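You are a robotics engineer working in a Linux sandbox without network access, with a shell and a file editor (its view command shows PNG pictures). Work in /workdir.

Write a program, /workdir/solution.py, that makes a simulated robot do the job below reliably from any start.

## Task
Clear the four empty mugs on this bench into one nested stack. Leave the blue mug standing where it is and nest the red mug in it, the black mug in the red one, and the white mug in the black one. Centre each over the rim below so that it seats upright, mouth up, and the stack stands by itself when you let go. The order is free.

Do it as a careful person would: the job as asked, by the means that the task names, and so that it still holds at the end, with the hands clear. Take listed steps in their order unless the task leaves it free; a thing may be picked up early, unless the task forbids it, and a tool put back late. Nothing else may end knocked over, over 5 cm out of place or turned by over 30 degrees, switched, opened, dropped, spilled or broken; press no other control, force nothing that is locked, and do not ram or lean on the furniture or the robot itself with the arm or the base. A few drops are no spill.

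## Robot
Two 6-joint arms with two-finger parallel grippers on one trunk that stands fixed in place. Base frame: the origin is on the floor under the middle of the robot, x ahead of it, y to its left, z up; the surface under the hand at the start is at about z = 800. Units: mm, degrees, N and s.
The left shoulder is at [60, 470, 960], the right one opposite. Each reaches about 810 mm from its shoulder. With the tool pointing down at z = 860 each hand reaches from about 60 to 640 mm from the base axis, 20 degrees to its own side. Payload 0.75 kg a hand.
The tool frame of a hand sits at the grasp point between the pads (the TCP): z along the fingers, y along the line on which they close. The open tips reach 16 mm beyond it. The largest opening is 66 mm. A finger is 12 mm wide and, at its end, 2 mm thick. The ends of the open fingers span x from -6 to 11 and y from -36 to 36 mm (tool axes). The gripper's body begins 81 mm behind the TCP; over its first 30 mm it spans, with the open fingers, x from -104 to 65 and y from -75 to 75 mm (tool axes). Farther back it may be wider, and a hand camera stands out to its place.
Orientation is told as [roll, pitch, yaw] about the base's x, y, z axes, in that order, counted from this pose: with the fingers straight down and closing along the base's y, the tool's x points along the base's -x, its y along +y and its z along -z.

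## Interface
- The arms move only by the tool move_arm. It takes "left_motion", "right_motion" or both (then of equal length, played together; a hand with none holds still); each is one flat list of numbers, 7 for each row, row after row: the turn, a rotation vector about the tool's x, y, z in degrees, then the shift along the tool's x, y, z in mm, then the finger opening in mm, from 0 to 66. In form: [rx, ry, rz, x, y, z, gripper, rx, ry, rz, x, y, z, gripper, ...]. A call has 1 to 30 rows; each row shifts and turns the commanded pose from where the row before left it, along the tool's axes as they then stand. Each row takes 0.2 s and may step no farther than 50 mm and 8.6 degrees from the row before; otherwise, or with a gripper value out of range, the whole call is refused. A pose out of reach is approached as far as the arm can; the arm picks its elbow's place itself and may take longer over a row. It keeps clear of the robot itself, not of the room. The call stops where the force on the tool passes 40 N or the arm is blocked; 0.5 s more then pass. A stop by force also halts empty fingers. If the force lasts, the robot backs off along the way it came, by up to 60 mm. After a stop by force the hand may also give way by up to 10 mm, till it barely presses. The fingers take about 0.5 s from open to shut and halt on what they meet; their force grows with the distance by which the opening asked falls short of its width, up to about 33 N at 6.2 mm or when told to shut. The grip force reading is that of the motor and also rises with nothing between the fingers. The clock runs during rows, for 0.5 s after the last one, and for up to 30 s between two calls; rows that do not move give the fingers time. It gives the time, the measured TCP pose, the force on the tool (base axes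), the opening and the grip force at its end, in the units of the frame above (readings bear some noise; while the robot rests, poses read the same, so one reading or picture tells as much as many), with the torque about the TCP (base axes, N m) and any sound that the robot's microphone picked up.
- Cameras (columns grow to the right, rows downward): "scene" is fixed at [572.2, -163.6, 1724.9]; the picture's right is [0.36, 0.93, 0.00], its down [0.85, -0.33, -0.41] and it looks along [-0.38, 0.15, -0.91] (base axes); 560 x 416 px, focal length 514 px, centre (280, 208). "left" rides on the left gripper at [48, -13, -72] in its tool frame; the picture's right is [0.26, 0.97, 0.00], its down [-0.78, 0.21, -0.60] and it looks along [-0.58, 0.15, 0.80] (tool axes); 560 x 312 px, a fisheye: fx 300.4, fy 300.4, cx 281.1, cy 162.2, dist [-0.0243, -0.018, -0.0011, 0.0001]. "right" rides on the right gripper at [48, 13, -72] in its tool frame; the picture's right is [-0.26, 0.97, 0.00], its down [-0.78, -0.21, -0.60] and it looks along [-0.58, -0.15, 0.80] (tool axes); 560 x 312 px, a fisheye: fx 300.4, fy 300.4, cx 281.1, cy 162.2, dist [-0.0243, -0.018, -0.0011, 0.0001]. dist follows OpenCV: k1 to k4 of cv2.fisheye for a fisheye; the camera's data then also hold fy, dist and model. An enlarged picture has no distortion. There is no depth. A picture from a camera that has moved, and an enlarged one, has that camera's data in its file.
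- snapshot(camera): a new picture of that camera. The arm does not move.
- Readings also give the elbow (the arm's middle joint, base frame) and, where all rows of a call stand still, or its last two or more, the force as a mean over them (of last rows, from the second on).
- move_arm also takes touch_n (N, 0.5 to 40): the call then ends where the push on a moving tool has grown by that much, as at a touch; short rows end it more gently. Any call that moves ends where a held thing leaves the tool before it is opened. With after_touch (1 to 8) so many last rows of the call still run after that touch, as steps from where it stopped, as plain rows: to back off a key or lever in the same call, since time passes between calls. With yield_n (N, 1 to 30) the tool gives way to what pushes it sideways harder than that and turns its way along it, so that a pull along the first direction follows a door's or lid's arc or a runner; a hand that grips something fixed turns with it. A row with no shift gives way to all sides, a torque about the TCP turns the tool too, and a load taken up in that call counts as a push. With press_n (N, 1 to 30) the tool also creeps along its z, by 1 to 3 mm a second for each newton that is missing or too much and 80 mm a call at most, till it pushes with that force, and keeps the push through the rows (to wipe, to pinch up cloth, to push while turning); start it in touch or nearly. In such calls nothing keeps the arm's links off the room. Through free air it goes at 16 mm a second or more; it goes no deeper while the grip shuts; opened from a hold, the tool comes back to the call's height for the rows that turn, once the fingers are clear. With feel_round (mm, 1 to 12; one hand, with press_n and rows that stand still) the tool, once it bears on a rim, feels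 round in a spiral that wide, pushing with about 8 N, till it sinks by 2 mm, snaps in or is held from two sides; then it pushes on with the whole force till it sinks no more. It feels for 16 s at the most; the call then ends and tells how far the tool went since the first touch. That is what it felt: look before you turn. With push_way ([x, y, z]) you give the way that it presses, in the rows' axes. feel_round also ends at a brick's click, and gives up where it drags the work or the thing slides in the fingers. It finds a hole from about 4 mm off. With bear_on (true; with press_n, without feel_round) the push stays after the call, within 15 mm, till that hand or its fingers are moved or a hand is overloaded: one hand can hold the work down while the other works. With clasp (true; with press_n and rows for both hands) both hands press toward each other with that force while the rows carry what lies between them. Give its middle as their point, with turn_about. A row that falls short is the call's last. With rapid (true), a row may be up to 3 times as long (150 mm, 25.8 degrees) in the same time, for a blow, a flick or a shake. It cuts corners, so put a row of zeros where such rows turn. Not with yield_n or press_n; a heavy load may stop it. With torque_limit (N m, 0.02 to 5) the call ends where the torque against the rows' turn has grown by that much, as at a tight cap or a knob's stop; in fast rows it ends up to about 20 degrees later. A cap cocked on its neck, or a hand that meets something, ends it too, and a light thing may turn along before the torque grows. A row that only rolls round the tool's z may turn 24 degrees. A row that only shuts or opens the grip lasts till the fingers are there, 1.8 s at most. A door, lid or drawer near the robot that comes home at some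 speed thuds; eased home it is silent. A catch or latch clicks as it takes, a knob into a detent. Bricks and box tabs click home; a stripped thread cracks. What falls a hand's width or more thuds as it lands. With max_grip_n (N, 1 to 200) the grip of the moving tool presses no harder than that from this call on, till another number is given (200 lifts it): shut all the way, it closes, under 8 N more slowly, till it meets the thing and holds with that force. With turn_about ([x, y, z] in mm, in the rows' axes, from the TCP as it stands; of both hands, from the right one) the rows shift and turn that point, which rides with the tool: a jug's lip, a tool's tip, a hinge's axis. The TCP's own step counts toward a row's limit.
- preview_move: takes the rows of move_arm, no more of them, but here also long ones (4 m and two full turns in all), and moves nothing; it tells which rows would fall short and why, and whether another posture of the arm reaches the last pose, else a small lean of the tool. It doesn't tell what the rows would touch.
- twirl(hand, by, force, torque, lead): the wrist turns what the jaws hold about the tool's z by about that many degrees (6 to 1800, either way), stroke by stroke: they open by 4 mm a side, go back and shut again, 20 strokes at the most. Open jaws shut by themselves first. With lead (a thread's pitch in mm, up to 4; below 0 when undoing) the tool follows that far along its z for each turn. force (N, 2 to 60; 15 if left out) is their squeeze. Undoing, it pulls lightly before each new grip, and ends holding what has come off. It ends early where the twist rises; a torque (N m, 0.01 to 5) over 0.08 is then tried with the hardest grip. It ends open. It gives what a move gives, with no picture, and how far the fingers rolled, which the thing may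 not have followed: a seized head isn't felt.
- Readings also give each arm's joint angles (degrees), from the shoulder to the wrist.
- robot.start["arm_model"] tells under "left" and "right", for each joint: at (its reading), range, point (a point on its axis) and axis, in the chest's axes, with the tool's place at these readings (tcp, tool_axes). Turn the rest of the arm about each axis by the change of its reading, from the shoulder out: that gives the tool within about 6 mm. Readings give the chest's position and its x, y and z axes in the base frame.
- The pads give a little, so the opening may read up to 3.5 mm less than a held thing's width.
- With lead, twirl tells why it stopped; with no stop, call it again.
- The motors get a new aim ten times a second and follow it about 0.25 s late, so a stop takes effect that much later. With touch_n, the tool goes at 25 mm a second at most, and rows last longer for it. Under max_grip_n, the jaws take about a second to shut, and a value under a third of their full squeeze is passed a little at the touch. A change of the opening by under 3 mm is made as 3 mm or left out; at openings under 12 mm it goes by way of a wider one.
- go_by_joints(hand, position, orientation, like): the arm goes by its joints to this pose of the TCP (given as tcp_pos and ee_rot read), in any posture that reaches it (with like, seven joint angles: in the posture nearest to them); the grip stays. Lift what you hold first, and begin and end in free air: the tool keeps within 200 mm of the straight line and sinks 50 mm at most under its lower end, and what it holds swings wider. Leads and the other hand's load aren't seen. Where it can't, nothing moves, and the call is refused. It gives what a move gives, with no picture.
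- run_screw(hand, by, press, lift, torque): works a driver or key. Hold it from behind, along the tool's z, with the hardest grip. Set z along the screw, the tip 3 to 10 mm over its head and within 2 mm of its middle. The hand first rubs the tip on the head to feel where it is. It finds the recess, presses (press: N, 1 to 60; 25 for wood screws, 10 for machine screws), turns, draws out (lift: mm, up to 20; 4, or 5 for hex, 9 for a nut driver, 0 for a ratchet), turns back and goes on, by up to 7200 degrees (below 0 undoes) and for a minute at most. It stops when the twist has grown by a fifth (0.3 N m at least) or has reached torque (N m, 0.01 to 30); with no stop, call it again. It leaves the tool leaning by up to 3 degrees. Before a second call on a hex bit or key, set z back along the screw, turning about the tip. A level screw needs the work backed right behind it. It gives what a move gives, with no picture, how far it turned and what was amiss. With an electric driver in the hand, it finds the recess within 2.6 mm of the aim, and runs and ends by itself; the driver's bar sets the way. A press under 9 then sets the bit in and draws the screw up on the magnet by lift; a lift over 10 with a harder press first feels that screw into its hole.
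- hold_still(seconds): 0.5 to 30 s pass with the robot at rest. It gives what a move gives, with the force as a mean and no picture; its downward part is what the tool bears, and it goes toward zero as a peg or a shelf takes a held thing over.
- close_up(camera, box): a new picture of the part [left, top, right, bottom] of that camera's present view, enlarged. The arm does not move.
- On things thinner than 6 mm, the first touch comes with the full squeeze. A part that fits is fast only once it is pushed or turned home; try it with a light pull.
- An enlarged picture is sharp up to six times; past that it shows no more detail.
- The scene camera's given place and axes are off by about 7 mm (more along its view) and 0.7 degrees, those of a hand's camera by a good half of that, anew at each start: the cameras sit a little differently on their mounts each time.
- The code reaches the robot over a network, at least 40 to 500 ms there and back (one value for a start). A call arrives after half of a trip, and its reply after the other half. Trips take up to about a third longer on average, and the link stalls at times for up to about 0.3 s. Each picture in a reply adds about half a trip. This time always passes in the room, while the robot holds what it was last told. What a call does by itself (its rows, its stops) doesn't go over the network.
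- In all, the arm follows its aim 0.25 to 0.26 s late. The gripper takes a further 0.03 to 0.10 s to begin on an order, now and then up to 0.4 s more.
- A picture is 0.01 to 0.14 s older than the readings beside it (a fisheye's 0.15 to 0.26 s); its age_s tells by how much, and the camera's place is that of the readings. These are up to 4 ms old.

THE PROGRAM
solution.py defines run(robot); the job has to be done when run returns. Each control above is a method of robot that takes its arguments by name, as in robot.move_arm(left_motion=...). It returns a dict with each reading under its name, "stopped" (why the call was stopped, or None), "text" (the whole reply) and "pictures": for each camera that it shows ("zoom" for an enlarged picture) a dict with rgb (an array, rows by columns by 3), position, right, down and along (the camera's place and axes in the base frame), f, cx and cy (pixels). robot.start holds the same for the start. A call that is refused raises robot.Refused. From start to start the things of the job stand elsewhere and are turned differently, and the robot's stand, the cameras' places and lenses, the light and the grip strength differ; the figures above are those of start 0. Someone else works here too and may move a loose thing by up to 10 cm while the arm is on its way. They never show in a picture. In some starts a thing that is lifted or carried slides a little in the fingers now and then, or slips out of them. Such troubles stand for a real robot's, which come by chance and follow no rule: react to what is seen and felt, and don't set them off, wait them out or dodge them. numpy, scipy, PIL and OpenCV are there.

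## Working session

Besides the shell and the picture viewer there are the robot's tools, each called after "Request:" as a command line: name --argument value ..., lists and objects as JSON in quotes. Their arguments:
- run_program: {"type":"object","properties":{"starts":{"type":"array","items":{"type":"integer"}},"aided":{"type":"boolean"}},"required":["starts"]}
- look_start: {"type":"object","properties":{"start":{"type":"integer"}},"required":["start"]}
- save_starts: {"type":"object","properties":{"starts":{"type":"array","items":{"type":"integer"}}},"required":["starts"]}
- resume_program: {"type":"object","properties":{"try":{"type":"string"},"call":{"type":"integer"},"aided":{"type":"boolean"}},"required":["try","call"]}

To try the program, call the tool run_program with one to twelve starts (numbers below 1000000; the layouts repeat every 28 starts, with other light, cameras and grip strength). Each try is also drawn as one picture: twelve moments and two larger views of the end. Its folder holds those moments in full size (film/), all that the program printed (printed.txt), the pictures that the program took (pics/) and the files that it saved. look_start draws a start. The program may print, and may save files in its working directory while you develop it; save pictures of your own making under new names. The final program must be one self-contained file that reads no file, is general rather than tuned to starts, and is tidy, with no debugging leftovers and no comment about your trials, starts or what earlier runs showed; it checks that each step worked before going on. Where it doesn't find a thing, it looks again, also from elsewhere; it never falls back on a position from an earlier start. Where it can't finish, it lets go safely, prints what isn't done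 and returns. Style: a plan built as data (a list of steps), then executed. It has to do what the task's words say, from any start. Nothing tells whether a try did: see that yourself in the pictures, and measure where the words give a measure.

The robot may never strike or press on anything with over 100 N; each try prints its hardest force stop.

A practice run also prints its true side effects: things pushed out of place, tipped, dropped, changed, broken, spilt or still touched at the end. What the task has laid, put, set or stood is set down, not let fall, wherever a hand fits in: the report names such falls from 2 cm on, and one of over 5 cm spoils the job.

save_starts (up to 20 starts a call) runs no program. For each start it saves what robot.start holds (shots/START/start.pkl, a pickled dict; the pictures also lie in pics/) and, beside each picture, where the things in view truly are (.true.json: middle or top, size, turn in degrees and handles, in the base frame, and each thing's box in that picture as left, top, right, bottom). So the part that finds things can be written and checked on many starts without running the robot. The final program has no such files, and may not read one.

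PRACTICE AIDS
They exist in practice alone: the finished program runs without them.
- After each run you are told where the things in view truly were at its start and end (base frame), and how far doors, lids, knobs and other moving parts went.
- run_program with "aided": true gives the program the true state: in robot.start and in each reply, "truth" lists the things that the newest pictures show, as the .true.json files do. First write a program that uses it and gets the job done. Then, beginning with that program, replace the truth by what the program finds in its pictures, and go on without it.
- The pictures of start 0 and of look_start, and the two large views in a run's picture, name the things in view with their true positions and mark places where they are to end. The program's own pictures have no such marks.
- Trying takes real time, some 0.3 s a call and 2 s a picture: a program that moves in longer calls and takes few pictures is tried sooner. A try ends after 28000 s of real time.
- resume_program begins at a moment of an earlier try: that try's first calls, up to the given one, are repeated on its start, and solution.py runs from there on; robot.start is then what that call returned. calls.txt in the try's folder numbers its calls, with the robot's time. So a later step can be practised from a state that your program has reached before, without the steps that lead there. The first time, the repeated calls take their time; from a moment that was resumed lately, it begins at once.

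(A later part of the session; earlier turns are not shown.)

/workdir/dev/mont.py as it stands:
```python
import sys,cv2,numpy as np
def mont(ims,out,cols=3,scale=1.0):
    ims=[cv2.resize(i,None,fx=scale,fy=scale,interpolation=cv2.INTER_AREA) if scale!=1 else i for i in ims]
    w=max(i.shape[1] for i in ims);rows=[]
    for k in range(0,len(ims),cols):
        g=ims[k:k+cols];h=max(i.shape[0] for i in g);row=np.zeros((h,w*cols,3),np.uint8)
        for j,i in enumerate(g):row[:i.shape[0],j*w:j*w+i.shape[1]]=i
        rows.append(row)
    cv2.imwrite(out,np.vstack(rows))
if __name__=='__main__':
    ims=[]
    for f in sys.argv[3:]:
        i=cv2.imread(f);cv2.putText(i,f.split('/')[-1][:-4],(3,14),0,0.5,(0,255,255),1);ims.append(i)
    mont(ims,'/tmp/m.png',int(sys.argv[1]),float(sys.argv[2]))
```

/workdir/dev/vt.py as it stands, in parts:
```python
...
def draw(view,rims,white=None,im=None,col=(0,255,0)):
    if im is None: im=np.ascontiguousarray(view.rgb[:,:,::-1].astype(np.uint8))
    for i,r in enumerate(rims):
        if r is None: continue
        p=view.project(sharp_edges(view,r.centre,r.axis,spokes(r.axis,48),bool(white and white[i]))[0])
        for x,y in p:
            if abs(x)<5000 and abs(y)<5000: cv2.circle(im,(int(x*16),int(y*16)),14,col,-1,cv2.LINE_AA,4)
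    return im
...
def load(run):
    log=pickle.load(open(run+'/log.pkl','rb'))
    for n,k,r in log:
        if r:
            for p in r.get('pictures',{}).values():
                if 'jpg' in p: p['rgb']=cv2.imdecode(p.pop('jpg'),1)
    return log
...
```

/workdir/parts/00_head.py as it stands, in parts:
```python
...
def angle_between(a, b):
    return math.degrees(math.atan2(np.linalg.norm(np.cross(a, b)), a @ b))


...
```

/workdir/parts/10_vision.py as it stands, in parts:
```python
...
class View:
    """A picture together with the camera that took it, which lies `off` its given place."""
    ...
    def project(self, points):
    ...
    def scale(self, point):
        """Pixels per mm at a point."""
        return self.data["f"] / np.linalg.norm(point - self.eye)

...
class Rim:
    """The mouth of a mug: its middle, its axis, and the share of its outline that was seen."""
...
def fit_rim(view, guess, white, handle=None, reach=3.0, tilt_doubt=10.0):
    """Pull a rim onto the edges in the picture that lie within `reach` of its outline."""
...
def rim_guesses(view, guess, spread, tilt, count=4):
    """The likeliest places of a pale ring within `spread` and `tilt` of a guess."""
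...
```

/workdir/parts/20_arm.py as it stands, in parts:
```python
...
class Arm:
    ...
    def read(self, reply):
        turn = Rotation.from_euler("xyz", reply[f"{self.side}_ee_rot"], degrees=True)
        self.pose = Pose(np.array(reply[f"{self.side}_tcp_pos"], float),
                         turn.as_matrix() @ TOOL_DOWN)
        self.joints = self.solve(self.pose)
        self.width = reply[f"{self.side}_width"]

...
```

```bash
cd /workdir && cat parts/35_bench.py parts/40_job.py
```

```text
# ---------------------------------------------------------------- the bench

LOOKOUTS = ((330.0, 0.0), (470.0, 0.0), (450.0, 250.0), (300.0, 330.0))     # x, y to the arm's side
MOST_SLANT = 8.0                                # between a hand's true and its read orientation
MOST_SCENE_ERROR = 40.0                         # a mug that stands farther off has been moved
MOST_TILT = 6.0                                 # of a mug that counts as seated upright


def listed(colours):
    return ", ".join(f"the {colour} mug" for colour in colours)


class Bench:
    """What is known of the mugs, and the ways to look for them and to move among them."""

    def __init__(self, robot):
        self.robot = robot
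        self.arms = [Arm(robot, side) for side in ("left", "right")]
        self.mugs = {}                          # by colour, without the one that is held
        self.glimpsed = []                      # mugs seen in a survey that is not yet complete
        self.spots = []                         # places on the bench where a mug has stood
        self.errors = [np.zeros(3)]             # of the scene camera, as the hands have found them
        self.all_standing = None                # the last scene picture in which none had fallen

    def other(self, arm):
        return self.arms[arm is self.arms[0]]

    def obstacles(self):
        return [*self.mugs.values(), *self.glimpsed]

    def go(self, arm, joints, pace=45.0):
        """Take an arm to a posture along a clear route."""
        for _ in range(3):
            arm.travel(plan_route(arm, joints, self.obstacles(), self.other(arm)), pace)
            if np.linalg.norm(arm.tool(joints).place - arm.pose.place) < 30:
                return
        raise Setback(f"the {arm.side} arm does not get to its place")

    def park(self, *arms):
        for arm in arms:
            place = np.array([250.0, 1.1 * arm.shoulder[1], 1120.0])
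            if np.linalg.norm(arm.pose.place - place) > 40:
                arm.opening = OPEN
                self.go(arm, arm.solve(Pose(place, spin(1, -20.0) @ TOOL_DOWN)))

    @property
    def scene_error(self):
        return np.median(self.errors, axis=0)

    def align(self, miss, goal):
        """Learn from how far a mug stood off its known place, and correct all known places."""
        before = self.scene_error
        if np.linalg.norm(before + miss) < MOST_SCENE_ERROR:
            self.errors.append(before + miss)
        for rim in (goal, *(mug.rim for mug in self.mugs.values())):
            rim.centre = rim.centre + self.scene_error - before

    def nested(self):
        """How many mugs, from the blue one up, stand in the stack as they should."""
        for storey, colour in enumerate(ORDER):
            mug = self.mugs.get(colour)
            if mug is None or mug.storey != storey or mug.tilt > MOST_TILT:
                return storey
        return len(ORDER)

    def standing_in(self, camera, view):
        """The standing mugs whose rims a picture shows, by colour."""
        sighted = []
        for rim in level_rims(view, (LEVELS[:, None] + [-20, 5, 30]).ravel()):
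            zoom = close_up(self.robot, camera, view, rim.centre - 20 * UP, 95.0)
            if zoom is None:
                continue
            colour = colour_of(zoom, rim)
            rim = fit_rim(zoom, rim, colour == "white")
            DBG("ring", self, camera, colour, rim)
            slant = np.eye(3) if camera == "scene" else turn_onto(rim.axis, UP)
            ray = slant @ (rim.centre - zoom.eye)
            height = LEVELS[np.argmin(np.abs(LEVELS - zoom.eye[2] - ray[2]))]
            if (rim.seen > 0.7 and angle_between(rim.axis, UP) < FALLEN
                    and abs(zoom.eye[2] + ray[2] - height) < 42):
                centre = zoom.eye + ray * (height - zoom.eye[2]) / ray[2]
                sighted.append((colour, Mug(Rim(centre, UP, rim.seen), handle_azimuth(zoom, rim))))
        # Of two rings on one line of sight, the poorer is a mug's floor or a covered rim.
        sighted = spaced(sorted(sighted, key=lambda pair: -pair[1].rim.seen), 0.05,
                         key=lambda pair: unit(pair[1].rim.centre - view.eye))
        return dict(reversed(sighted))

    def fallen_in(self, view, standing):
        """The fallen mugs in a scene picture, by colour; one may have been taken for standing."""
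        matches = []
        for place in changed_places(view, self.all_standing):
            zoom = close_up(self.robot, "scene", view, place, 140.0)
            mug = match_rest(zoom, place, 60.0, np.arange(0.0, 360.0, 6.0))
            mug = match_rest(zoom, mug.middle, 10.0, azimuth_of(mug.rim.axis) + np.arange(-5, 6))
            DBG("rest", self, mug.middle, mug.tilt, azimuth_of(mug.rim.axis), mug.rim.seen)
            matches.append((mug, zoom))
        found = {}
        for mug, zoom in matches:
            if mug.rim.seen < 0.55 or mug.tilt < FALLEN or any(
                    other.rim.seen > mug.rim.seen and np.linalg.norm(other.middle - mug.middle) < 60
                    for other, _ in matches):
                continue
            same = [colour for colour, other in standing.items() if np.linalg.norm(
                view.project(other.middle) - view.project(mug.middle)) < 50 * view.scale(mug.middle)]
            if any(standing[colour].storey or colour == ORDER[0] for colour in same):
                continue
            colours = same or [colour for colour in ORDER if colour not in standing]
            if len(colours) > 1:
                colours = [colour for colour in colours if colour == body_colour(zoom, mug)]
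            for colour in colours:
                if colour not in found or mug.rim.seen > found[colour].rim.seen:
                    found[colour] = mug
        return found

    def with_stack(self, found):
        """The mugs found on the bench, and the stack if its top is where the known one allows."""
        mugs = {colour: mug for colour, mug in found.items() if not mug.storey}
        for colour, top in found.items():
            under = ORDER[:top.storey]
            known = [self.mugs.get(name) for name in under]
            if not under or any(name in found and found[name].tilt < FALLEN for name in under) or [
                    mug and mug.storey for mug in known] != list(range(top.storey)):
                continue
            shift = (top.rim.centre - known[-1].rim.centre) * [1, 1, 0]
            if np.linalg.norm(shift) > 130:
                continue
            shift *= np.linalg.norm(shift) > MUG_RADIUS     # the whole stack has been moved
            for name, mug in zip(under, known):
                mugs[name] = Mug(Rim(mug.rim.centre + shift, mug.rim.axis), mug.handle)
            if colour in self.mugs and self.mugs[colour].storey == top.storey:
                top.rim.axis = self.mugs[colour].rim.axis
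            mugs[colour] = top
        return mugs

    def hand_views(self):
        """Pictures from the hands' cameras: of the highest rim known, then of all the bench."""
        top = sorted((mug.rim.centre for mug in self.mugs.values()), key=lambda rim: rim[2])[-1:]
        for arm in self.arms:
            side = math.copysign(1.0, arm.shoulder[1])
            for target in top + [np.array([x, side * y, LEVELS[0]]) for x, y in LOOKOUTS]:
                posture = plan_lookout(arm, target, self.obstacles())
                if posture is not None:
                    self.go(arm, posture)
                    yield arm.side, arm.look()
            self.park(arm)

    def survey(self):
        """Find all mugs with the scene camera, else with the hands' cameras as well."""
        self.park(*self.arms)
        scene = View(self.robot.snapshot(camera="scene")["pictures"]["scene"], self.scene_error)
        found = self.standing_in("scene", scene)
        if self.all_standing is not None:
            found |= self.fallen_in(scene, self.with_stack(found))
        views = self.hand_views()
        while len(mugs := self.with_stack(found)) < len(ORDER):
            self.glimpsed += found.values()
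            view = next(views, None)
            if view is None:
                raise Setback(f"not found: {listed(c for c in ORDER if c not in mugs)}")
            found = {colour: mug for colour, mug in found.items() if colour in mugs}
            for colour, mug in self.standing_in(*view).items():
                known = found.setdefault(colour, mug)
                if known.distance(mug) > 120 and known.rim.seen < mug.rim.seen:
                    found[colour] = mug
        DBG("survey", self, found)
        self.mugs, self.glimpsed = mugs, []
        self.park(*self.arms)
        self.spots += [mug.rim.centre for mug in mugs.values() if mug.tilt < FALLEN]
        if all(mug.tilt < FALLEN for mug in mugs.values()):
            self.all_standing = scene


# ---------------------------------------------------------------- the job

PINCHED = (2.0, 16.0)                           # finger opening with a mug's wall in between
LOOSE = 16.0                                    # the fingers are off the wall but still round it
RELEASED = 30.0
GOOD_TILT = 3.0                                 # a nested mug that leans more is seated anew
GOOD_SLOPE = 3.0                                # one set down steeper than this needs a new grip
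TWISTS = (7.0, -14.0, 19.0)                     # turned a little, a mug that rocks may sit firm
ROUNDS = 14

# The steps that take a mug into the stack, those that stand it on a free spot of the bench,
# and those that turn a fallen mug so that its mouth can be reached.
NEST = ("choose_nesting", "reach", "lift", "carry", "watch", "seat", "withdraw", "inspect", "review")
SHIFT = ("choose_spot", "reach", "lift", "carry", "set_down", "withdraw", "review")
SWING = ("push", "look_again")


class Job(Bench):
    """The plan and its steps; each step checks its own outcome."""

    def __init__(self, robot):
        super().__init__(robot)
        self.failed = []                        # grasps that came to nothing
        self.transfer = self.held = None        # the transfer under way and the mug in the fingers
        self.watch_view = None                  # the watching hand's picture, ...
        self.base = self.top = None             # ... the lower and upper rim as it sees them, ...
        self.upright = None                     # ... and the turn that takes its slant out

    def plan(self):
        """What is left to do, as a list of (step, colour); it ends early at a push."""
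        left = ORDER[self.nested():]
        astray = [colour for colour in left
                  if self.mugs[colour].storey or self.mugs[colour].tilt > FALLEN]
        astray.sort(key=lambda colour: -self.mugs[colour].storey)
        steps = []
        for colour in astray:
            mug = self.mugs[colour]
            if mug.tilt > FALLEN and righting_cost(self.arms, mug, self.others(colour)) == np.inf:
                return steps + [(step, colour) for step in SWING]
            steps += [(step, colour) for step in SHIFT]
        for colour in left:
            if colour != ORDER[0]:
                direct = astray or self.nesting(colour, self.mugs[colour])
                steps += [(step, colour) for step in (NEST if direct else SHIFT + NEST)]
        return steps

    # ------------------------------------------------------------ helpers

    @property
    def holder(self):
        return self.transfer.grasp.arm

    @property
    def watcher(self):
        return self.other(self.holder)

    def others(self, colour):
        return [mug for name, mug in self.mugs.items() if name != colour]

    def nesting(self, colour, mug):
        """The transfer that nests a mug when its turn has come, or None."""
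        storey, stack = ORDER.index(colour), []
        for k, name in enumerate(ORDER[:storey + 1]):
            if k < max(self.nested(), 1):
                stack.append(self.mugs[name])
            else:
                below = stack[-1].rim
                rim = Rim(below.centre + PITCH * unit(below.axis + UP), UP)
                stack.append(Mug(rim, self.mugs[name].handle))
        others = stack[:-1] + [self.mugs[name] for name in ORDER[storey + 1:]]
        return plan_transfer(self.arms, mug, others, stack[-1].rim, self.failed, watched=True)

    def sight(self, arm, view, guess, colour, spread, tilt=10.0):
        """The rim near a guess in an enlarged picture of a hand's camera, or None."""
        zoom = close_up(self.robot, arm.side, view, guess.centre, MUG_RADIUS + spread + 12)
        mug = self.mugs.get(colour) or self.transfer.moved(self.held[1])
        return find_rim(zoom, guess, colour, mug.handle, spread, tilt)

    def check_hold(self, colour):
        if not PINCHED[0] < self.holder.width < PINCHED[1]:
            raise Setback(f"the {colour} mug is not in the fingers")

    def gauge(self, colour, guess):
        """Measure the rim that is to take a mug, while that waits aside."""
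        below = ORDER[ORDER.index(colour) - 1]
        seen = self.sight(self.watcher, self.watch_view, guess, below, 50.0)
        self.base = seen and self.sight(self.watcher, self.watch_view, seen, below, 10.0, 2.0)
        if self.base is None:
            raise Setback("the stack is not where it was")
        DBG("watch", self, seen)

    def misfit(self, colour, spreads=((10.0, 5.0), (45.0, 25.0))):
        """Look at the upper mug, wider if need be: offset of its foot from the seat, and its axis."""
        for spread in spreads:
            if rim := self.sight(self.watcher, self.watch_view, self.top, colour, *spread):
                self.top = rim
                offset = self.upright @ (rim.foot - self.base.centre + SEAT_DEPTH * self.base.axis)
                DBG("seat", self, offset, self.upright @ self.top.axis, self.top)
                return offset, self.upright @ rim.axis
        raise Setback(f"the {colour} mug is not to be seen over the stack")

    def steer(self, pose):
        """Move the hand that holds a mug, and with it the place where its rim is expected."""
        arm, before = self.holder, self.holder.pose
        arm.glide(pose, 4.0)
        centre, turn = self.transfer.grasp.held_centre(before), arm.pose.axes @ before.axes.T
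        moved = arm.pose.place + turn @ (centre - before.place) - centre
        self.top = Rim(self.top.centre + self.upright.T @ moved,
                       self.upright.T @ turn @ self.upright @ self.top.axis)

    def lower(self, colour):
        """Steer the held mug into its seat: it may only be as low as it is centred and upright.

        One that has turned in the fingers may be out of reach when upright.  It is then set on
        the near edge of its foot; the angle by which it leans is returned.
        """
        arm, slope, aim, due, pushes = self.holder, 0, UP, 0.0, 0
        for _ in range(25):
            offset, axis = self.misfit(colour)
            miss = offset - due
            gap, error = miss[2], np.linalg.norm(miss[:2]) + 0.7 * angle_between(axis, aim)
            if error < 3.0 and gap < 3.4 + 2 * pushes:      # a gap that will not close is none
                return slope
            if gap < SEAT_DEPTH:                # no pushing sideways against the lower rim
                target = arm.pose.shifted(((1.5 if error < 3.0 else 9.0) - gap) * UP)
            else:
                height = (25.0 if error > 8 else 13.0 if error > 3
                          else 7.5 if error > 1.5 or gap > 11 else 0.6)
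                pushes = pushes + 1 if height < 1 else 0
                foot = self.transfer.grasp.held_centre(arm.pose) - MUG_HEIGHT * axis
                goal, turn = foot + height * UP - offset, turn_onto(axis, UP)
                erect = arm.pose.turned(turn, foot).shifted(goal - foot)
                ahead = FOOT_RADIUS * unit(np.cross(erect.axes[:, 1], UP))
                target, slope = arm.lean_into_reach(erect, goal - ahead)
                tipped = target.axes @ erect.axes.T
                aim, due = tipped @ UP, tipped @ ahead - ahead
            self.steer(target)
            self.check_hold(colour)
        raise Setback(f"the {colour} mug does not go into its seat")

    def regrip(self, colour, gripped, lean):
        """Take the fingers along the rim after a mug that has settled, lean them back and shut."""
        arm, before = self.holder, self.holder.pose
        centre, closing = self.transfer.grasp.held_centre(before), before.axes[:, 1]
        for _ in range(2):
            axis = self.upright @ self.top.axis
            turn = Rotation.from_matrix(turn_onto(self.upright @ gripped.axis, axis))
            shift = (self.upright @ (self.top.centre - gripped.centre) - 2 * axis
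                     + turn.apply(before.place - centre) - (before.place - centre))
            arm.glide(Pose(before.place + shift - (shift @ closing) * closing,
                           before.axes @ spin(1, turn.as_rotvec(degrees=True) @ closing - lean)), 4.0)
            self.misfit(colour)
        arm.grip(0.0)
        self.check_hold(colour)

    # ------------------------------------------------------------ steps

    def push(self, colour):
        front = min(spot[0] for spot in self.spots) - 25
        push = plan_push(self.arms, self.mugs[colour], self.others(colour), front)
        if push is None:
            raise Setback(f"there is no room to turn the {colour} mug")
        arm, (over, beside, *arc) = push
        DBG("push", self, arm.side, beside.place, arc[-1].place, len(arc))
        arm.opening = 0.0
        self.go(arm, arm.solve(over))
        try:
            if arm.settle(beside, near=4.0, blocked=15.0) > 10:
                raise Setback(f"the fingers did not get down beside the {colour} mug")
            arm.trace([arm.solve(pose) for a, b in itertools.pairwise([beside, *arc, arc[-2]])
                       for pose in between(a, b, 5.0, 2.0)])
        finally:
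            arm.glide(arm.pose.shifted(OVER_FALLEN * UP))

    def look_again(self, colour):
        before = self.mugs[colour]
        self.survey()
        if self.mugs[colour].distance(before) < 15:
            raise Setback(f"the {colour} mug has not turned")

    def choose_nesting(self, colour):
        mug = self.mugs[colour]
        if self.nested() != ORDER.index(colour) or any(
                self.mugs[name].storey or self.mugs[name].tilt > FALLEN
                for name in ORDER[self.nested():]):
            raise Setback("the mugs no longer stand as planned")
        self.transfer = self.nesting(colour, mug)
        if self.transfer is None:
            raise Setback(f"the {colour} mug has to stand elsewhere first")
        DBG("choose", self)

    def choose_spot(self, colour):
        """Choose a free spot on the bench from where the mug can be taken to the stack."""
        mug, others, options = self.mugs[colour], self.others(colour), []
        for spot in free_spots(self.arms, self.spots, others):
            shift = plan_transfer(self.arms, mug, others, spot, self.failed, watched=False)
            if shift:
                onward = colour != ORDER[0] and self.nesting(colour, shift.moved(mug))
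                options.append((shift.cost + (onward.cost if onward else 50.0)
                                + np.linalg.norm(spot.centre - mug.rim.centre) / 100, shift))
        if not options:
            raise Setback(f"the {colour} mug is out of reach")
        self.transfer = min(options, key=lambda option: option[0])[1]
        DBG("choose", self)

    def reach(self, colour):
        """Bring the open fingers round the rim, steered by the hand's own camera."""
        arm, grasp, heading = self.holder, self.transfer.grasp, self.transfer.pick_heading
        rim, slant = self.mugs[colour].rim, np.eye(3)
        arm.opening = GRIP_OPENING
        self.go(arm, arm.solve(grasp.look_pose(rim, heading)))
        for spread in (35.0, 15.0, 15.0, 15.0):
            tcp = arm.pose.place
            guess = Rim(tcp + slant @ (rim.centre - tcp), slant @ rim.axis)
            seen = self.sight(arm, arm.look(), guess, colour, spread)
            if seen is None:
                raise Setback(f"the {colour} mug is not where it was")
            # Up to a limit, a rim that looks tilted tells how the hand is slanted.
            share = MOST_SLANT / max(angle_between(rim.axis, seen.axis), MOST_SLANT)
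            slant = turn_onto(rim.axis, unit(rim.axis + share * (seen.axis - rim.axis)))
            rim = Rim(tcp + slant.T @ (seen.centre - tcp), slant.T @ seen.axis)
            wanted = grasp.look_pose(rim, heading)
            wanted.axes = slant @ wanted.axes
            DBG("approach", self, seen, rim.centre, wanted)
            if np.linalg.norm(wanted.place - tcp) < 6 and angle_between(
                    wanted.axes[:, 2], arm.pose.axes[:, 2]) < 2:
                break
            arm.glide(wanted)
        self.align((rim.centre - self.mugs[colour].rim.centre) * [1, 1, 0], self.transfer.goal)
        wanted = grasp.pose(rim, heading)
        wanted.axes = slant @ wanted.axes
        DBG("poised", self, arm.settle(wanted.shifted(POISE * rim.axis), near=2.0))
        left = arm.settle(wanted, near=2.0, blocked=12.0)
        DBG("down", self, left)
        if left > 6:
            raise Setback(f"the fingers did not get round the rim of the {colour} mug")

    def lift(self, colour):
        arm = self.holder
        arm.grip(0.0)
        DBG("shut", self)
        self.check_hold(colour)
        rim = Rim(self.transfer.grasp.held_centre(arm.pose), UP)
        self.held = colour, replace(self.mugs.pop(colour), rim=rim)
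        arm.load = self.transfer.grasp.load(self.held[1].handle - self.transfer.pick_heading)
        rise = CARRY + max(LEVELS[0] - rim.centre[2], 0.0)
        arm.settle(arm.pose.shifted(rise * UP), near=8.0)
        DBG("lifted", self)
        self.check_hold(colour)

    def watch(self, colour):
        """Point the free hand's camera at the stack and measure its top rim."""
        rim = self.mugs[ORDER[ORDER.index(colour) - 1]].rim
        self.go(self.watcher, self.transfer.watch_posture)
        self.robot.hold_still(seconds=0.5)
        self.watch_view = self.watcher.look()
        self.gauge(colour, rim)
        self.upright = turn_onto(self.base.axis, rim.axis)

    def carry(self, colour):
        arm, transfer = self.holder, self.transfer
        if transfer.watch_posture is None:
            over = transfer.grasp.slid(0.5).pose(transfer.goal, transfer.goal_heading)
            over = over.shifted(CARRY * UP)
        else:
            over = transfer.grasp.wait_pose(transfer.goal, transfer.goal_heading)
        self.go(arm, arm.solve(over), 25.0)
        DBG("carried", self, over)
        self.check_hold(colour)

    def seat(self, colour):
        """Lower the mug and loosen the fingers; if it then leans, pinch it again and repeat."""
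        arm, transfer = self.holder, self.transfer
        grasp, heading = transfer.grasp, transfer.goal_heading
        arm.glide(grasp.pose(transfer.goal, heading).shifted(HOVER * UP))
        axis = arm.pose.axes @ grasp.slid(0.5).pose(transfer.goal, heading).axes[2]
        self.top = Rim(self.base.centre + (PITCH + HOVER) * self.upright[2], axis @ self.upright)
        self.misfit(colour, [(45.0, 25.0)])
        for twist in (*TWISTS, None):
            slope, gripped = self.lower(colour), self.top
            arm.grip(LOOSE if slope < GOOD_SLOPE else GRIP_OPENING)
            DBG("opened", self, slope)
            if angle_between(self.misfit(colour)[1], UP) < GOOD_TILT or twist is None:
                break
            self.regrip(colour, gripped, slope + 4.0 * (slope >= GOOD_SLOPE))
            self.steer(arm.pose.shifted(25 * self.upright @ self.top.axis))
            away = grasp.aside + (HOVER - 25) * UP
            over = arm.pose.turned(spin(2, twist), grasp.held_centre(arm.pose))
            self.steer(arm.pose.shifted(away))
            self.gauge(colour, self.base)
            self.steer(over)
            transfer.goal_heading += twist
        self.let_go()

    def set_down(self, colour):
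        """Lower the mug step by step until the bench bears it."""
        arm, transfer = self.holder, self.transfer
        goal = transfer.grasp.slid(0.5).pose(transfer.goal, transfer.goal_heading)
        while (height := arm.pose.place[2] - goal.place[2]) > -12:
            arm.glide(goal.shifted((height - 7) * UP))
            DBG("step", self, height)
            if arm.pose.place[2] - goal.place[2] > height - 2.5 and height < CARRY - 6:
                break
        self.check_hold(colour)
        self.let_go()

    def let_go(self):
        """Open the fingers round a mug that stands at the transfer's goal."""
        (colour, mug), transfer = self.held, self.transfer
        self.holder.grip(max(self.holder.opening, RELEASED))
        self.holder.load, self.held = (), None
        self.mugs[colour] = transfer.moved(mug)

    def withdraw(self, colour):
        arm = self.holder
        raised = arm.pose.shifted(LIFT * UP)
        arm.glide(arm.lean_into_reach(raised, raised.place)[0])
        if raised.place[2] - arm.pose.place[2] > 0.4 * LIFT:
            raise Setback(f"the fingers did not come clear of the {colour} mug")

    def inspect(self, colour):
        """With the hand away, see how the mug stands."""
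        offset, axis = self.misfit(colour)
        rim = self.mugs[colour].rim
        self.mugs[colour].rim = Rim(rim.centre + offset + MUG_HEIGHT * (axis - UP), axis)
        if angle_between(axis, UP) > MOST_TILT:
            raise Setback(f"the {colour} mug leans")

    def review(self, colour):
        """Look over the whole bench and see that the mug stands where it was put."""
        storey = self.mugs[colour].storey
        self.transfer, self.failed = None, []
        self.survey()
        if self.mugs[colour].storey != storey or self.mugs[colour].tilt > FALLEN:
            raise Setback(f"the {colour} mug has not stayed where it was put")

    def recover(self):
        """After a setback: stand a held mug on the bench and get the hand clear of the mugs."""
        if self.transfer is None:
            return
        arm, transfer = self.holder, self.transfer
        if self.held and PINCHED[0] < arm.width < PINCHED[1]:
            colour, mug = self.held
            if transfer.watch_posture is not None:
                self.withdraw(colour)
                self.transfer = replace(transfer, goal=mug.rim, goal_heading=transfer.pick_heading,
                                        watch_posture=None)
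            self.park(self.watcher)
            self.carry(colour)
            self.set_down(colour)
        else:
            arm.load, self.held = (), None
            arm.grip(RELEASED)
        self.failed.append(transfer.grasp)
        self.transfer = None
        arm.glide(arm.pose.shifted(LIFT * unit(UP - arm.pose.axes[:, 2])))


def run(robot):
    job = Job(robot)
    for _ in range(ROUNDS):
        try:
            job.recover()
            job.survey()
            for step, colour in job.plan():
                getattr(job, step)(colour)
            if job.nested() == len(ORDER):
                print("The four mugs stand in one stack.")
                return
        except (Setback, robot.Refused) as setback:
            print(f"Setback: {setback}.")
            DBG("SETBACK", job, setback)
    try:
        job.recover()
        job.park(*job.arms)
    except (Setback, robot.Refused) as setback:
        print(f"The hands could not be cleared: {setback}.")
    print(f"Not done, or not seen to be: {listed(ORDER[min(job.nested(), 3):])} in the stack.")
```

```bash
cd /workdir && cat dev/lyingdata.py dev/lyingtest.py dev/drophook.py dev/hook.py dev/lg.sh; ls /tmp/lying.pkl
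```

```text
# close-ups taken by reach for fallen mugs, with the guess from the survey
exec(open('/workdir/dev/vt.py').read())
import re,os
D=[]
for d in sorted(glob.glob('/workdir/runs/0*_start*')):
    if int(os.path.basename(d)[:3])<23 or not os.path.exists(d+'/dbg.txt'): continue
    txt=open(d+'/dbg.txt').read()
    if not re.search(r'survey.* t(90|43)',txt): continue
    L=load(d);calls=[e for e in L[1:] if not e[0].startswith('note')];rests=[];cur=None
    for line in txt.split('\n'):
        w=line.replace('[',' ').replace(']',' ').split()
        if len(w)<3: continue
        if w[2]=='rest': rests.append([float(v) for v in w[3:9]])
        if w[2]=='survey':
            m=re.search(r'(\w+) \[\s*(\S+)\s+(\S+)\s+(\S+)\] h(\S+) t(90|43)',line);cur=None
            if m and rests:
                c=np.array([float(m[i]) for i in (2,3,4)])
                ax=[spin(2,r[4])@spin(1,r[3])@UP for r in rests];k=np.argmin([np.linalg.norm(r[:3]+47.5*a-c) for r,a in zip(rests,ax)])
                cur=(m[1],Rim(c,ax[k]),float(m[5]))
            rests=[]
        if cur and (w[2]=='approach' or 'not where it was' in line):
            n=int(w[0]);z=calls[n-1][2].get('pictures',{}).get('zoom')
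            if z: D.append((os.path.basename(d),n,cur[0],z,cur[1].centre,cur[1].axis,cur[2]))
            cur=None
pickle.dump(D,open('/tmp/lying.pkl','wb'));print(len(D))
exec(open('/workdir/dev/vt.py').read())
D=pickle.load(open('/tmp/lying.pkl','rb'));ims=[]
for run,n,c,z,ce,ax,h in D:
    if len(sys.argv)>1 and c not in sys.argv[1:]: continue
    v=View(z);g=Rim(ce,ax);r=find_rim(v,g,c,h,35.,10.)
    print(run[:3],run[9:],n,c,None if r is None else '%.2f d%s a%.1f'%(r.seen,(r.centre-ce).round(),angle_between(r.axis,ax)))
    im=draw(v,[r],[c=='white']);p=v.project(ce).astype(int);R=int(75*v.scale(ce));im=cv2.copyMakeBorder(im,R,R,R,R,0)[p[1]:p[1]+2*R,p[0]:p[0]+2*R]
    ims.append(cv2.resize(im,(280,280),interpolation=cv2.INTER_AREA))
while len(ims)%5: ims.append(ims[0]*0)
cv2.imwrite('/tmp/m.png',np.vstack([np.hstack(ims[i:i+5]) for i in range(0,len(ims),5)]))
# practice only: tips the first mug over a few times
_DBG=DBG;_drops=[0];NDROP=2
class _End(BaseException): pass
def DBG(tag,job,*a):
    _DBG(tag,job,*a)
    if tag=='lifted' and job.transfer.watch_posture is not None:
        if _drops[0]>=NDROP: raise _End()
        _drops[0]+=1;h=job.holder;rng=np.random.default_rng(int(abs(REC.start['left_tcp_pos'][0])*10)+_drops[0])
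        foot=job.transfer.grasp.held_centre(h.pose)-95*UP
        for it in range(400):
            az=rng.uniform(0,360);T=turn_onto(UP,unit(UP+2.*level(az)));goal=foot+14*UP-40*level(az)
            p=Pose(goal+T@(h.pose.place-foot),T@h.pose.axes);q=h.solve(p);m=Mug.resting(goal+70*level(az),az,RESTS[2])
            if np.isfinite(strain(q)) and m.middle[0]>300 and room(h.balls(q,40,h.load),job.mugs.values())>10 and min(np.linalg.norm((m.middle-o.middle)[:2]) for o in job.mugs.values())>115 and (it>300 or righting_cost(job.arms,m,list(job.mugs.values()))==np.inf): break
        P('DROP',round(az));h.travel([q],20.);h.grip(60.);h.glide(h.pose.shifted(-60*h.pose.axes[:,2]));raise Setback('practice drop')
_run2=run
def run(robot):
    try: _run2(robot)
    except _End: print('practice over')


# ===== dev hook
import pickle as _pk, sys as _sys, builtins as _bi
np.set_printoptions(precision=1,suppress=True,linewidth=200)
class _Rec:
    def __init__(s,robot):
        s._r=robot;s.start=robot.start;s.Refused=robot.Refused;s.log=[('start',{},robot.start)];s.truth=robot.start.get('truth');s.t=0;s.n=0;s.last=robot.start
    def note(s,tag,**kw): s.log.append(('note:'+tag,kw,None))
    def __getattr__(s,name):
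        def call(**kw):
            r=getattr(s._r,name)(**kw);s.n+=1
            if r.get('truth'): s.truth=r['truth']
            if 'time_s' in r: s.t=r['time_s']
            if 'left_ft_force' in r: s.last=r
            s.log.append((name,kw,{k:v for k,v in r.items()}));return r
        return call
    def mugs(s):
        return [(np.array(t['centre'])-19*level(t['yaw'])+[0,0,47.6],t['yaw'],t['tilt']) for t in (s.truth or []) if t['name']=='mug']
_out=open('dbg.txt','w')
def P(*a): _bi.print('%3d %5.1f'%(REC.n,REC.t),*a,file=_out,flush=True)
_prev=[set()]
def _tr():
    now=['(%d %d %d t%d)'%(*m[0],m[2]) for m in REC.mugs()];new=[x for x in now if x not in _prev[0]];_prev[0]=set(now)
    return ' T:'+' '.join(new) if new else ''
def DBG(tag,job,*a):
    REC.note(tag,**({'top':(a[2].centre,a[2].axis),'base':(job.base.centre,job.base.axis),'off':a[0],'axis':a[1]} if tag=='seat' else {}))
    h=job.holder if getattr(job,'transfer',None) else None
    st='' if h is None else 'tcp %s w%.1f F%s'%(h.pose.place,h.width,np.array(REC.last[h.side+'_ft_force']).round())
    if tag=='survey': P(tag,' '.join('%s %s h%d t%d'%(c,m.rim.centre.round().astype(int),m.handle,m.tilt) for c,m in a[0].items()),_tr())
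    elif tag=='ring':
        if a[0]!='scene' or a[2].seen<.9: P(tag,a[0],a[1],a[2].centre,'%.2f'%a[2].seen)
    elif tag=='choose': t=job.transfer;P(tag,h.side,t.grasp.lean,t.grasp.side,t.pick_heading,t.goal_heading,'goal',t.goal.centre,'cost%.1f'%t.cost)
    elif tag=='approach': P(tag,'seen%.2f'%a[0].seen,'skew',np.degrees(a[0].axis[:2]),'centre',a[1],'move',a[2].place-h.pose.place,_tr())
    elif tag=='watch': P(tag,'seen%.2f %.2f'%(a[0].seen,job.base.seen),a[0].centre,job.base.centre,np.degrees(a[0].axis[:2]),np.degrees(job.base.axis[:2]))
    elif tag=='seat': P(tag,'off',a[0],'tilt',np.degrees(a[1][:2]),'seen%.2f'%a[2].seen,st,_tr())
    elif tag=='carried': P(tag,'err',h.pose.place-a[0].place,st)
    else: P(tag,*a,st)
_run=run
def run(robot):
    global REC
    REC=_Rec(robot)
    try: _run(REC)
    finally:
        for n,k,r in REC.log:
            if r:
                for p in r.get('pictures',{}).values():
                    if 'rgb' in p: p['jpg']=cv2.imencode('.png',p.pop('rgb'))[1]
        _pk.dump(REC.log,open('log.pkl','wb'))
#!/bin/bash
# compact log
grep -v "poised\|ring\|approach\| down\| shut\| rest\|carried\| step" runs/$1/dbg.txt | sed -E 's/ +/ /g; s/\[ /[/g; s/([0-9]\.[0-9]{2})[0-9]+/\1/g' | awk '/ seat /{l=$0;next} l{print l;l=""} {print}' | cut -c1-${W:-170}
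/tmp/lying.pkl
```

```bash
cd /workdir && cat dev/vt.py | head -40; python3 dev/lyingtest.py
```

```text
import sys,pickle,time,glob,json
sys.path.insert(0,'/workdir/dev')
exec(''.join(open(f).read() for f in sorted(glob.glob('/workdir/parts/*.py'))))
from mont import mont
np.set_printoptions(precision=2,suppress=True,linewidth=200)
def draw(view,rims,white=None,im=None,col=(0,255,0)):
    if im is None: im=np.ascontiguousarray(view.rgb[:,:,::-1].astype(np.uint8))
    for i,r in enumerate(rims):
        if r is None: continue
        p=view.project(sharp_edges(view,r.centre,r.axis,spokes(r.axis,48),bool(white and white[i]))[0])
        for x,y in p:
            if abs(x)<5000 and abs(y)<5000: cv2.circle(im,(int(x*16),int(y*16)),14,col,-1,cv2.LINE_AA,4)
    return im
def truth_rims(things):
    out=[]
    for t in things:
        if t['name']=='mug':
            out.append((np.array(t['centre'])-19*level(t['yaw'])+[0,0,47.6],t['yaw'],t['tilt']))
    return out
def load(run):
    log=pickle.load(open(run+'/log.pkl','rb'))
    for n,k,r in log:
        if r:
            for p in r.get('pictures',{}).values():
                if 'jpg' in p: p['rgb']=cv2.imdecode(p.pop('jpg'),1)
    return log
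def call(log,n):
    return [e for e in log[1:] if not e[0].startswith('note')][n-1]
def vw(log,n):
    p=call(log,n)[2]['pictures'];return View(next(iter(p.values())))
024 0 60 red 0.65 d[-1.  8. 13.] a3.4
024 12 34 red 0.67 d[ 2. -2. 10.] a1.9
026 11 43 red 0.61 d[ 2. 22.  3.] a5.7
026 11 114 red None
026 21 38 red 0.78 d[  1. -11.   3.] a3.2
026 21 116 red 0.61 d[-9. -9.  5.] a2.0
029 108 137 white None
029 108 158 white None
029 108 179 white None
030 114 191 white None
030 115 165 white 0.51 d[18. -0.  1.] a3.0
030 115 202 white 0.60 d[15. -2.  0.] a1.5
030 115 252 white None
```

View /tmp/m.png

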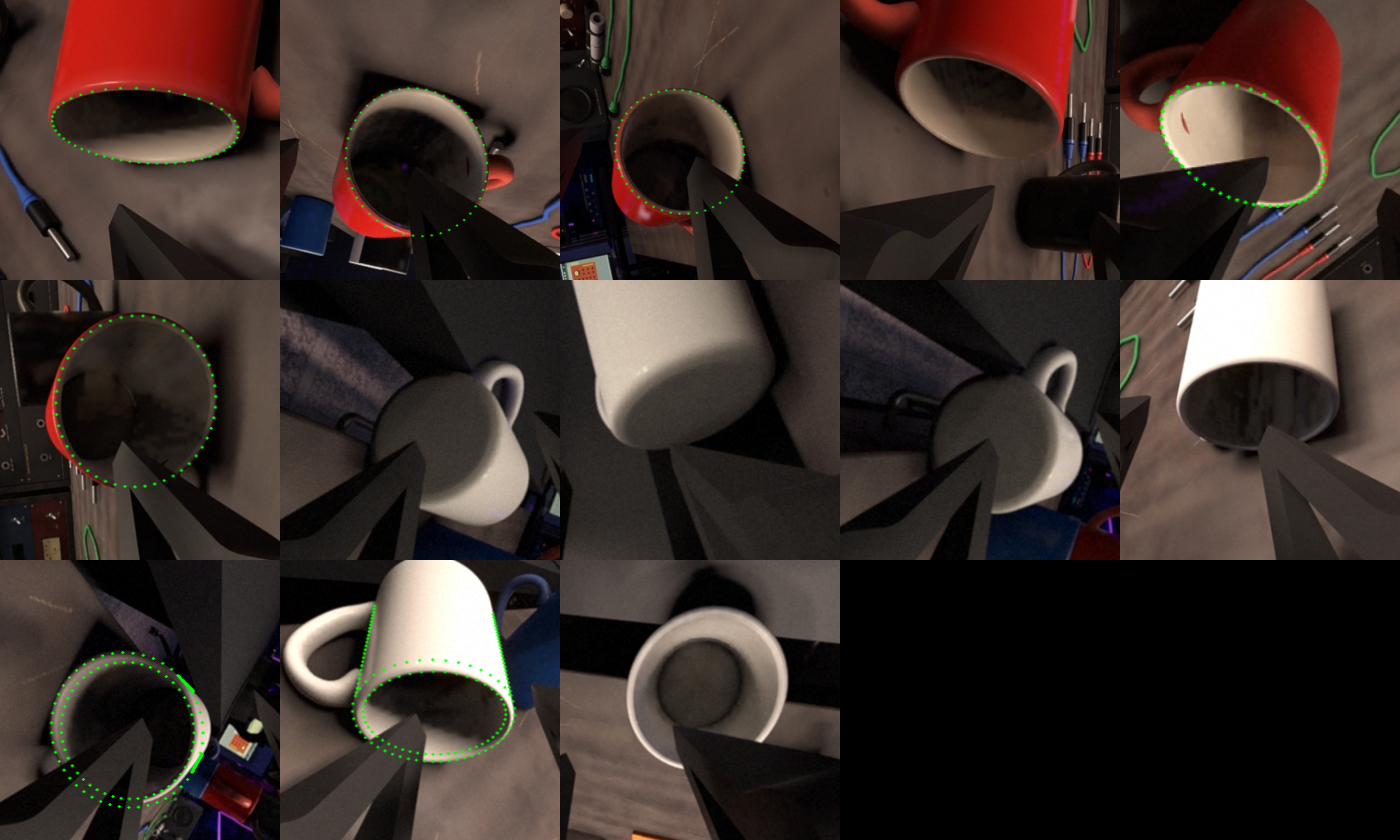

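```bash
cd /workdir && cat > /tmp/t.py <<'E'
exec(open('/workdir/dev/vt.py').read())
D=pickle.load(open('/tmp/lying.pkl','rb'));ims=[]
for run,n,c,z,ce,ax,h in D:
    if (run[:3],n) not in (('026',114),('030',191),('030',165)): continue
    v=View(z);g=Rim(ce,ax)
    st=[g,*rim_guesses(v,g,35.,10.)]
    for s in st:
        r=fit_rim(v,s,c=='white',h)
        print(run,n,(s.centre-ce).round(),'%.1f'%angle_between(s.axis,ax),'-> %.2f d%s a%.1f'%(r.seen,(r.centre-ce).round(),angle_between(r.axis,ax)))
        im=draw(v,[s],[False],col=(255,0,0));im=draw(v,[r],[c=='white'],im=im);p=v.project(ce).astype(int);R=int(85*v.scale(ce));im=cv2.copyMakeBorder(im,R,R,R,R,0)[p[1]:p[1]+2*R,p[0]:p[0]+2*R]
        ims.append(cv2.resize(im,(280,280),interpolation=cv2.INTER_AREA))
cv2.imwrite('/tmp/m.png',np.vstack([np.hstack(ims[i:i+5]) for i in range(0,len(ims),5)]))
E
python3 /tmp/t.py
```

```text
026_start11 114 [0. 0. 0.] 0.0 -> 0.13 d[1. 0. 2.] a13.1
026_start11 114 [1. 1. 2.] 9.9 -> 0.33 d[-1. -0.  5.] a11.2
026_start11 114 [-10.   1.  24.] 5.0 -> 0.40 d[-15.  -1.  22.] a6.6
026_start11 114 [-4. -5. 18.] 13.9 -> 0.26 d[-12.  -6.  23.] a13.2
026_start11 114 [22.  1. -7.] 13.9 -> 0.31 d[ 6. -1.  1.] a13.7
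030_start114 191 [0. 0. 0.] 0.0 -> 0.49 d[4. 2. 3.] a2.7
030_start114 191 [30. -9. 12.] 13.9 -> 0.06 d[25. -6. 15.] a24.6
030_start114 191 [49. 18.  9.] 9.9 -> 0.06 d[65. 16.  1.] a19.9
030_start114 191 [-8.  1. 35.] 11.0 -> 0.11 d[-8. -2. 31.] a9.1
030_start114 191 [10. -6. 38.] 5.0 -> 0.09 d[ 5. -6. 35.] a3.8
030_start115 165 [0. 0. 0.] 0.0 -> 0.20 d[12. -5.  0.] a23.8
030_start115 165 [15.  0.  2.] 11.0 -> 0.51 d[18. -0.  1.] a3.0
030_start115 165 [ 31. -25.  17.] 11.0 -> 0.28 d[ 23. -36.  14.] a18.3
030_start115 165 [ 14.  17. -15.] 13.9 -> 0.50 d[18. -0.  1.] a3.0
030_start115 165 [-43.  31.  -1.] 9.9 -> 0.08 d[-47.  22.  -1.] a5.8
```

View /tmp/m.png

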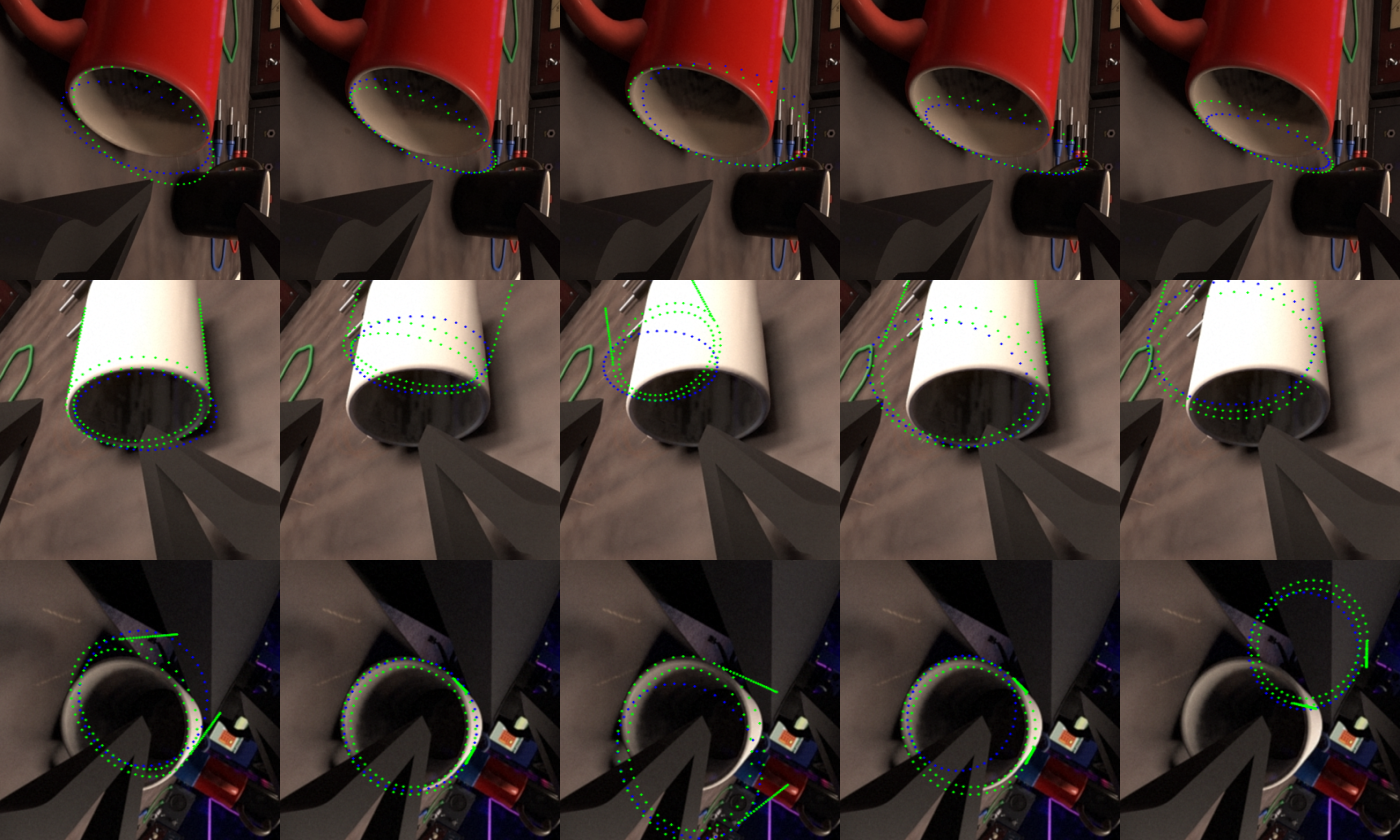

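```bash
cd /workdir && cat > /tmp/t.py <<'E'
exec(open('/workdir/dev/vt.py').read())
L=load('runs/030_start115');calls=[e for e in L[1:] if not e[0].startswith('note')]
for n in range(160,215):
    e=calls[n-1];print(n,e[0],list(e[2].get('pictures',{})),e[2].get('left_width'),e[2].get('right_width'),end=' | ')
E
python3 /tmp/t.py; W=150 sh dev/lg.sh 030_start115 | tail -42
```

```text
160 close_up ['zoom'] None None | 161 close_up ['zoom'] None None | 162 close_up ['zoom'] None None | 163 move_arm [] 65.7 42.0 | 164 snapshot ['right'] None None | 165 close_up ['zoom'] None None | 166 move_arm [] 65.7 42.0 | 167 snapshot ['right'] None None | 168 close_up ['zoom'] None None | 169 move_arm [] 65.7 42.0 | 170 move_arm [] 65.7 42.0 | 171 move_arm [] 65.7 6.4 | 172 move_arm [] 65.7 3.6 | 173 move_arm [] 65.7 3.6 | 174 move_arm [] 65.7 3.6 | 175 move_arm [] 65.7 3.6 | 176 move_arm [] 65.7 3.6 | 177 move_arm [] 65.7 3.6 | 178 move_arm [] 65.7 3.6 | 179 move_arm [] 65.7 4.2 | 180 move_arm [] 65.7 30.2 | 181 move_arm [] 65.7 30.2 | 182 move_arm [] 65.7 66.0 | 183 snapshot ['scene'] None None | 184 close_up ['zoom'] None None | 185 close_up ['zoom'] None None | 186 close_up ['zoom'] None None | 187 close_up ['zoom'] None None | 188 close_up ['zoom'] None None | 189 close_up ['zoom'] None None | 190 close_up ['zoom'] None None | 191 close_up ['zoom'] None None | 192 snapshot ['scene'] None None | 193 close_up ['zoom'] None None | 194 close_up ['zoom'] None None | 195 close_up ['zoom'] None None | 196 close_up ['zoom'] None None | 197 close_up ['zoom'] None None | 198 close_up ['zoom'] None None | 199 close_up ['zoom'] None None | 200 move_arm [] 65.7 42.0 | 201 snapshot ['right'] None None | 202 close_up ['zoom'] None None | 203 move_arm [] 65.7 42.0 | 204 snapshot ['right'] None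 None | 205 close_up ['zoom'] None None | 206 move_arm [] 65.7 42.0 | 207 move_arm [] 65.7 42.0 | 208 move_arm [] 65.7 6.2 | 209 move_arm [] 65.7 4.9 | 210 move_arm [] 65.7 4.8 | 211 move_arm [] 65.7 4.8 | 212 move_arm [] 65.7 4.8 | 213 move_arm [] 65.7 4.8 | 214 move_arm [] 65.7 4.8 |  26 55.0 watch seen1.00 0.99 [327.6 -65.3 908.3] [327.6 -65.1 908.2] [0.5 -2.6] [0.5 -2.5]
 49 76.6 seat off [-0.9 -0.3 1.8] tilt [0.2 0. ] seen0.81 tcp [358.1 -55. 980.5] w4.9 F[5. -13. -5.] T:(329 -74 988 t0)
 50 78.4 opened 0 tcp [358.2 -55.8 988.4] w15.9 F[10. -22. 3.]
 55 81.2 seat off [1.4 2. -0.3] tilt [-3.6 -1.2] seen0.79 tcp [357.8 -54.7 985. ] w15.9 F[-6. 15. -3.] 
 60 91.2 watch seen1.00 0.99 [327.6 -65.4 908.3] [327.6 -65.2 908. ] [0.5 -2.6] [0.4 -2.5]
 68 103.2 seat off [1.3 -1. 2.1] tilt [-0.5 -0.1] seen0.79 tcp [356.5 -50.6 990.8] w3.6 F[16. -29. 4.] T:(331 -75 989 t0)
 69 105.0 opened 0 tcp [356.4 -50.7 996.8] w15.6 F[10. -17. 0.]
 73 109.2 seat off [-0.1 2.2 -0.5] tilt [0.1 -1.7] seen0.98 tcp [356.3 -50.8 1064.6] w29.6 F[2. -3. -5.] 
 89 122.4 survey white [277 -255 895] h334 t0 black [481 -37 895] h282 t0 red [324 -79 986] h266 t1 
 89 122.4 choose left 45.0 1 -60.0 -40.0 goal [324. -79.9 1076. ] cost9.0
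101 154.4 lifted tcp [514.9 -23.9 919.8] w8.8 F[20. -20. -7.]
108 169.7 watch seen1.00 0.99 [325.6 -68.3 996.8] [325.6 -68.2 996.6] [1.2 -4.3] [1.2 -4.2]
117 180.3 seat off [-0.3 -0.3 1.8] tilt [0.1 0.2] seen0.78 tcp [356.5 -55.3 1072.8] w8.7 F[0. -3. 4.] T:(330 -73 985 t1) (330 -75 1078 t0)
118 182.1 opened 0 tcp [358.2 -54.7 1073.6] w15.6 F[-1. 2. 3.]
122 186.3 seat off [-0.4 -1.1 1.4] tilt [0.2 0.1] seen0.98 tcp [357.6 -56.2 1139.2] w29.6 F[-8. 21. -11.] 
136 199.2 survey white [276 -254 895] h338 t0 black [325 -78 1076] h304 t0 
136 199.2 choose right 35.0 -1 -40.0 50.0 goal [325.3 -78.1 1166.5] cost8.2
146 221.9 lifted tcp [257.6 -284.8 915. ] w6.4 F[2. 1. -15.]
147 226.0 SETBACK the right arm was stopped (stopped in row 7 (right hand): the held thing left the tool; the commanded pose is now the measured one) 
162 233.3 survey black [326 -77 1076] h304 t0 white [281 -451 839] h-18 t90 T:(282 -398 878 t89)
162 233.3 choose right -30.0 1 50.0 -90.0 goal [280. -240. 895.] cost4.3
172 266.4 lifted tcp [266.9 -439.9 948.2] w3.6 F[0. -1. -15.]
191 293.3 survey black [327 -76 1076] h304 t0 white [325 -259 839] h-112 t90 T:(301 -219 878 t89)
191 293.3 SETBACK the white mug has not stayed where it was put 
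199 293.3 survey black [327 -76 1076] h304 t0 white [325 -259 839] h-112 t90 
199 293.3 choose right 25.0 1 10.0 130.0 goal [280. -240. 895.] cost4.5
209 329.9 lifted tcp [349.5 -232.3 953.3] w4.9 F[0. 2. -14.]
236 357.9 survey black [327 -75 1076] h304 t0 white [182 -197 895] h177 t43 T:(210 -197 896 t28)
236 357.9 SETBACK the white mug has not stayed where it was put 
249 357.9 survey black [327 -75 1076] h304 t0 white [181 -197 895] h177 t43 
249 357.9 choose right -30.0 -1 20.0 -20.0 goal [280. -240. 895.] cost3.1
252 386.8 SETBACK the white mug is not where it was tcp [176.9 -217.9 952.1] w42.0 F[1. 0. 6.]
344 497.1 SETBACK not found: the white mug 
436 603.6 SETBACK not found: the white mug 
531 709.5 SETBACK not found: the white mug 
623 818.5 SETBACK not found: the white mug 
713 927.7 SETBACK not found: the white mug 
805 1051.0 SETBACK not found: the white mug 
895 1174.5 SETBACK not found: the white mug 
991 1308.7 SETBACK not found: the white mug 
1084 1446.9 SETBACK not found: the white mug 
1171 1574.9 SETBACK not found: the white mug 
```

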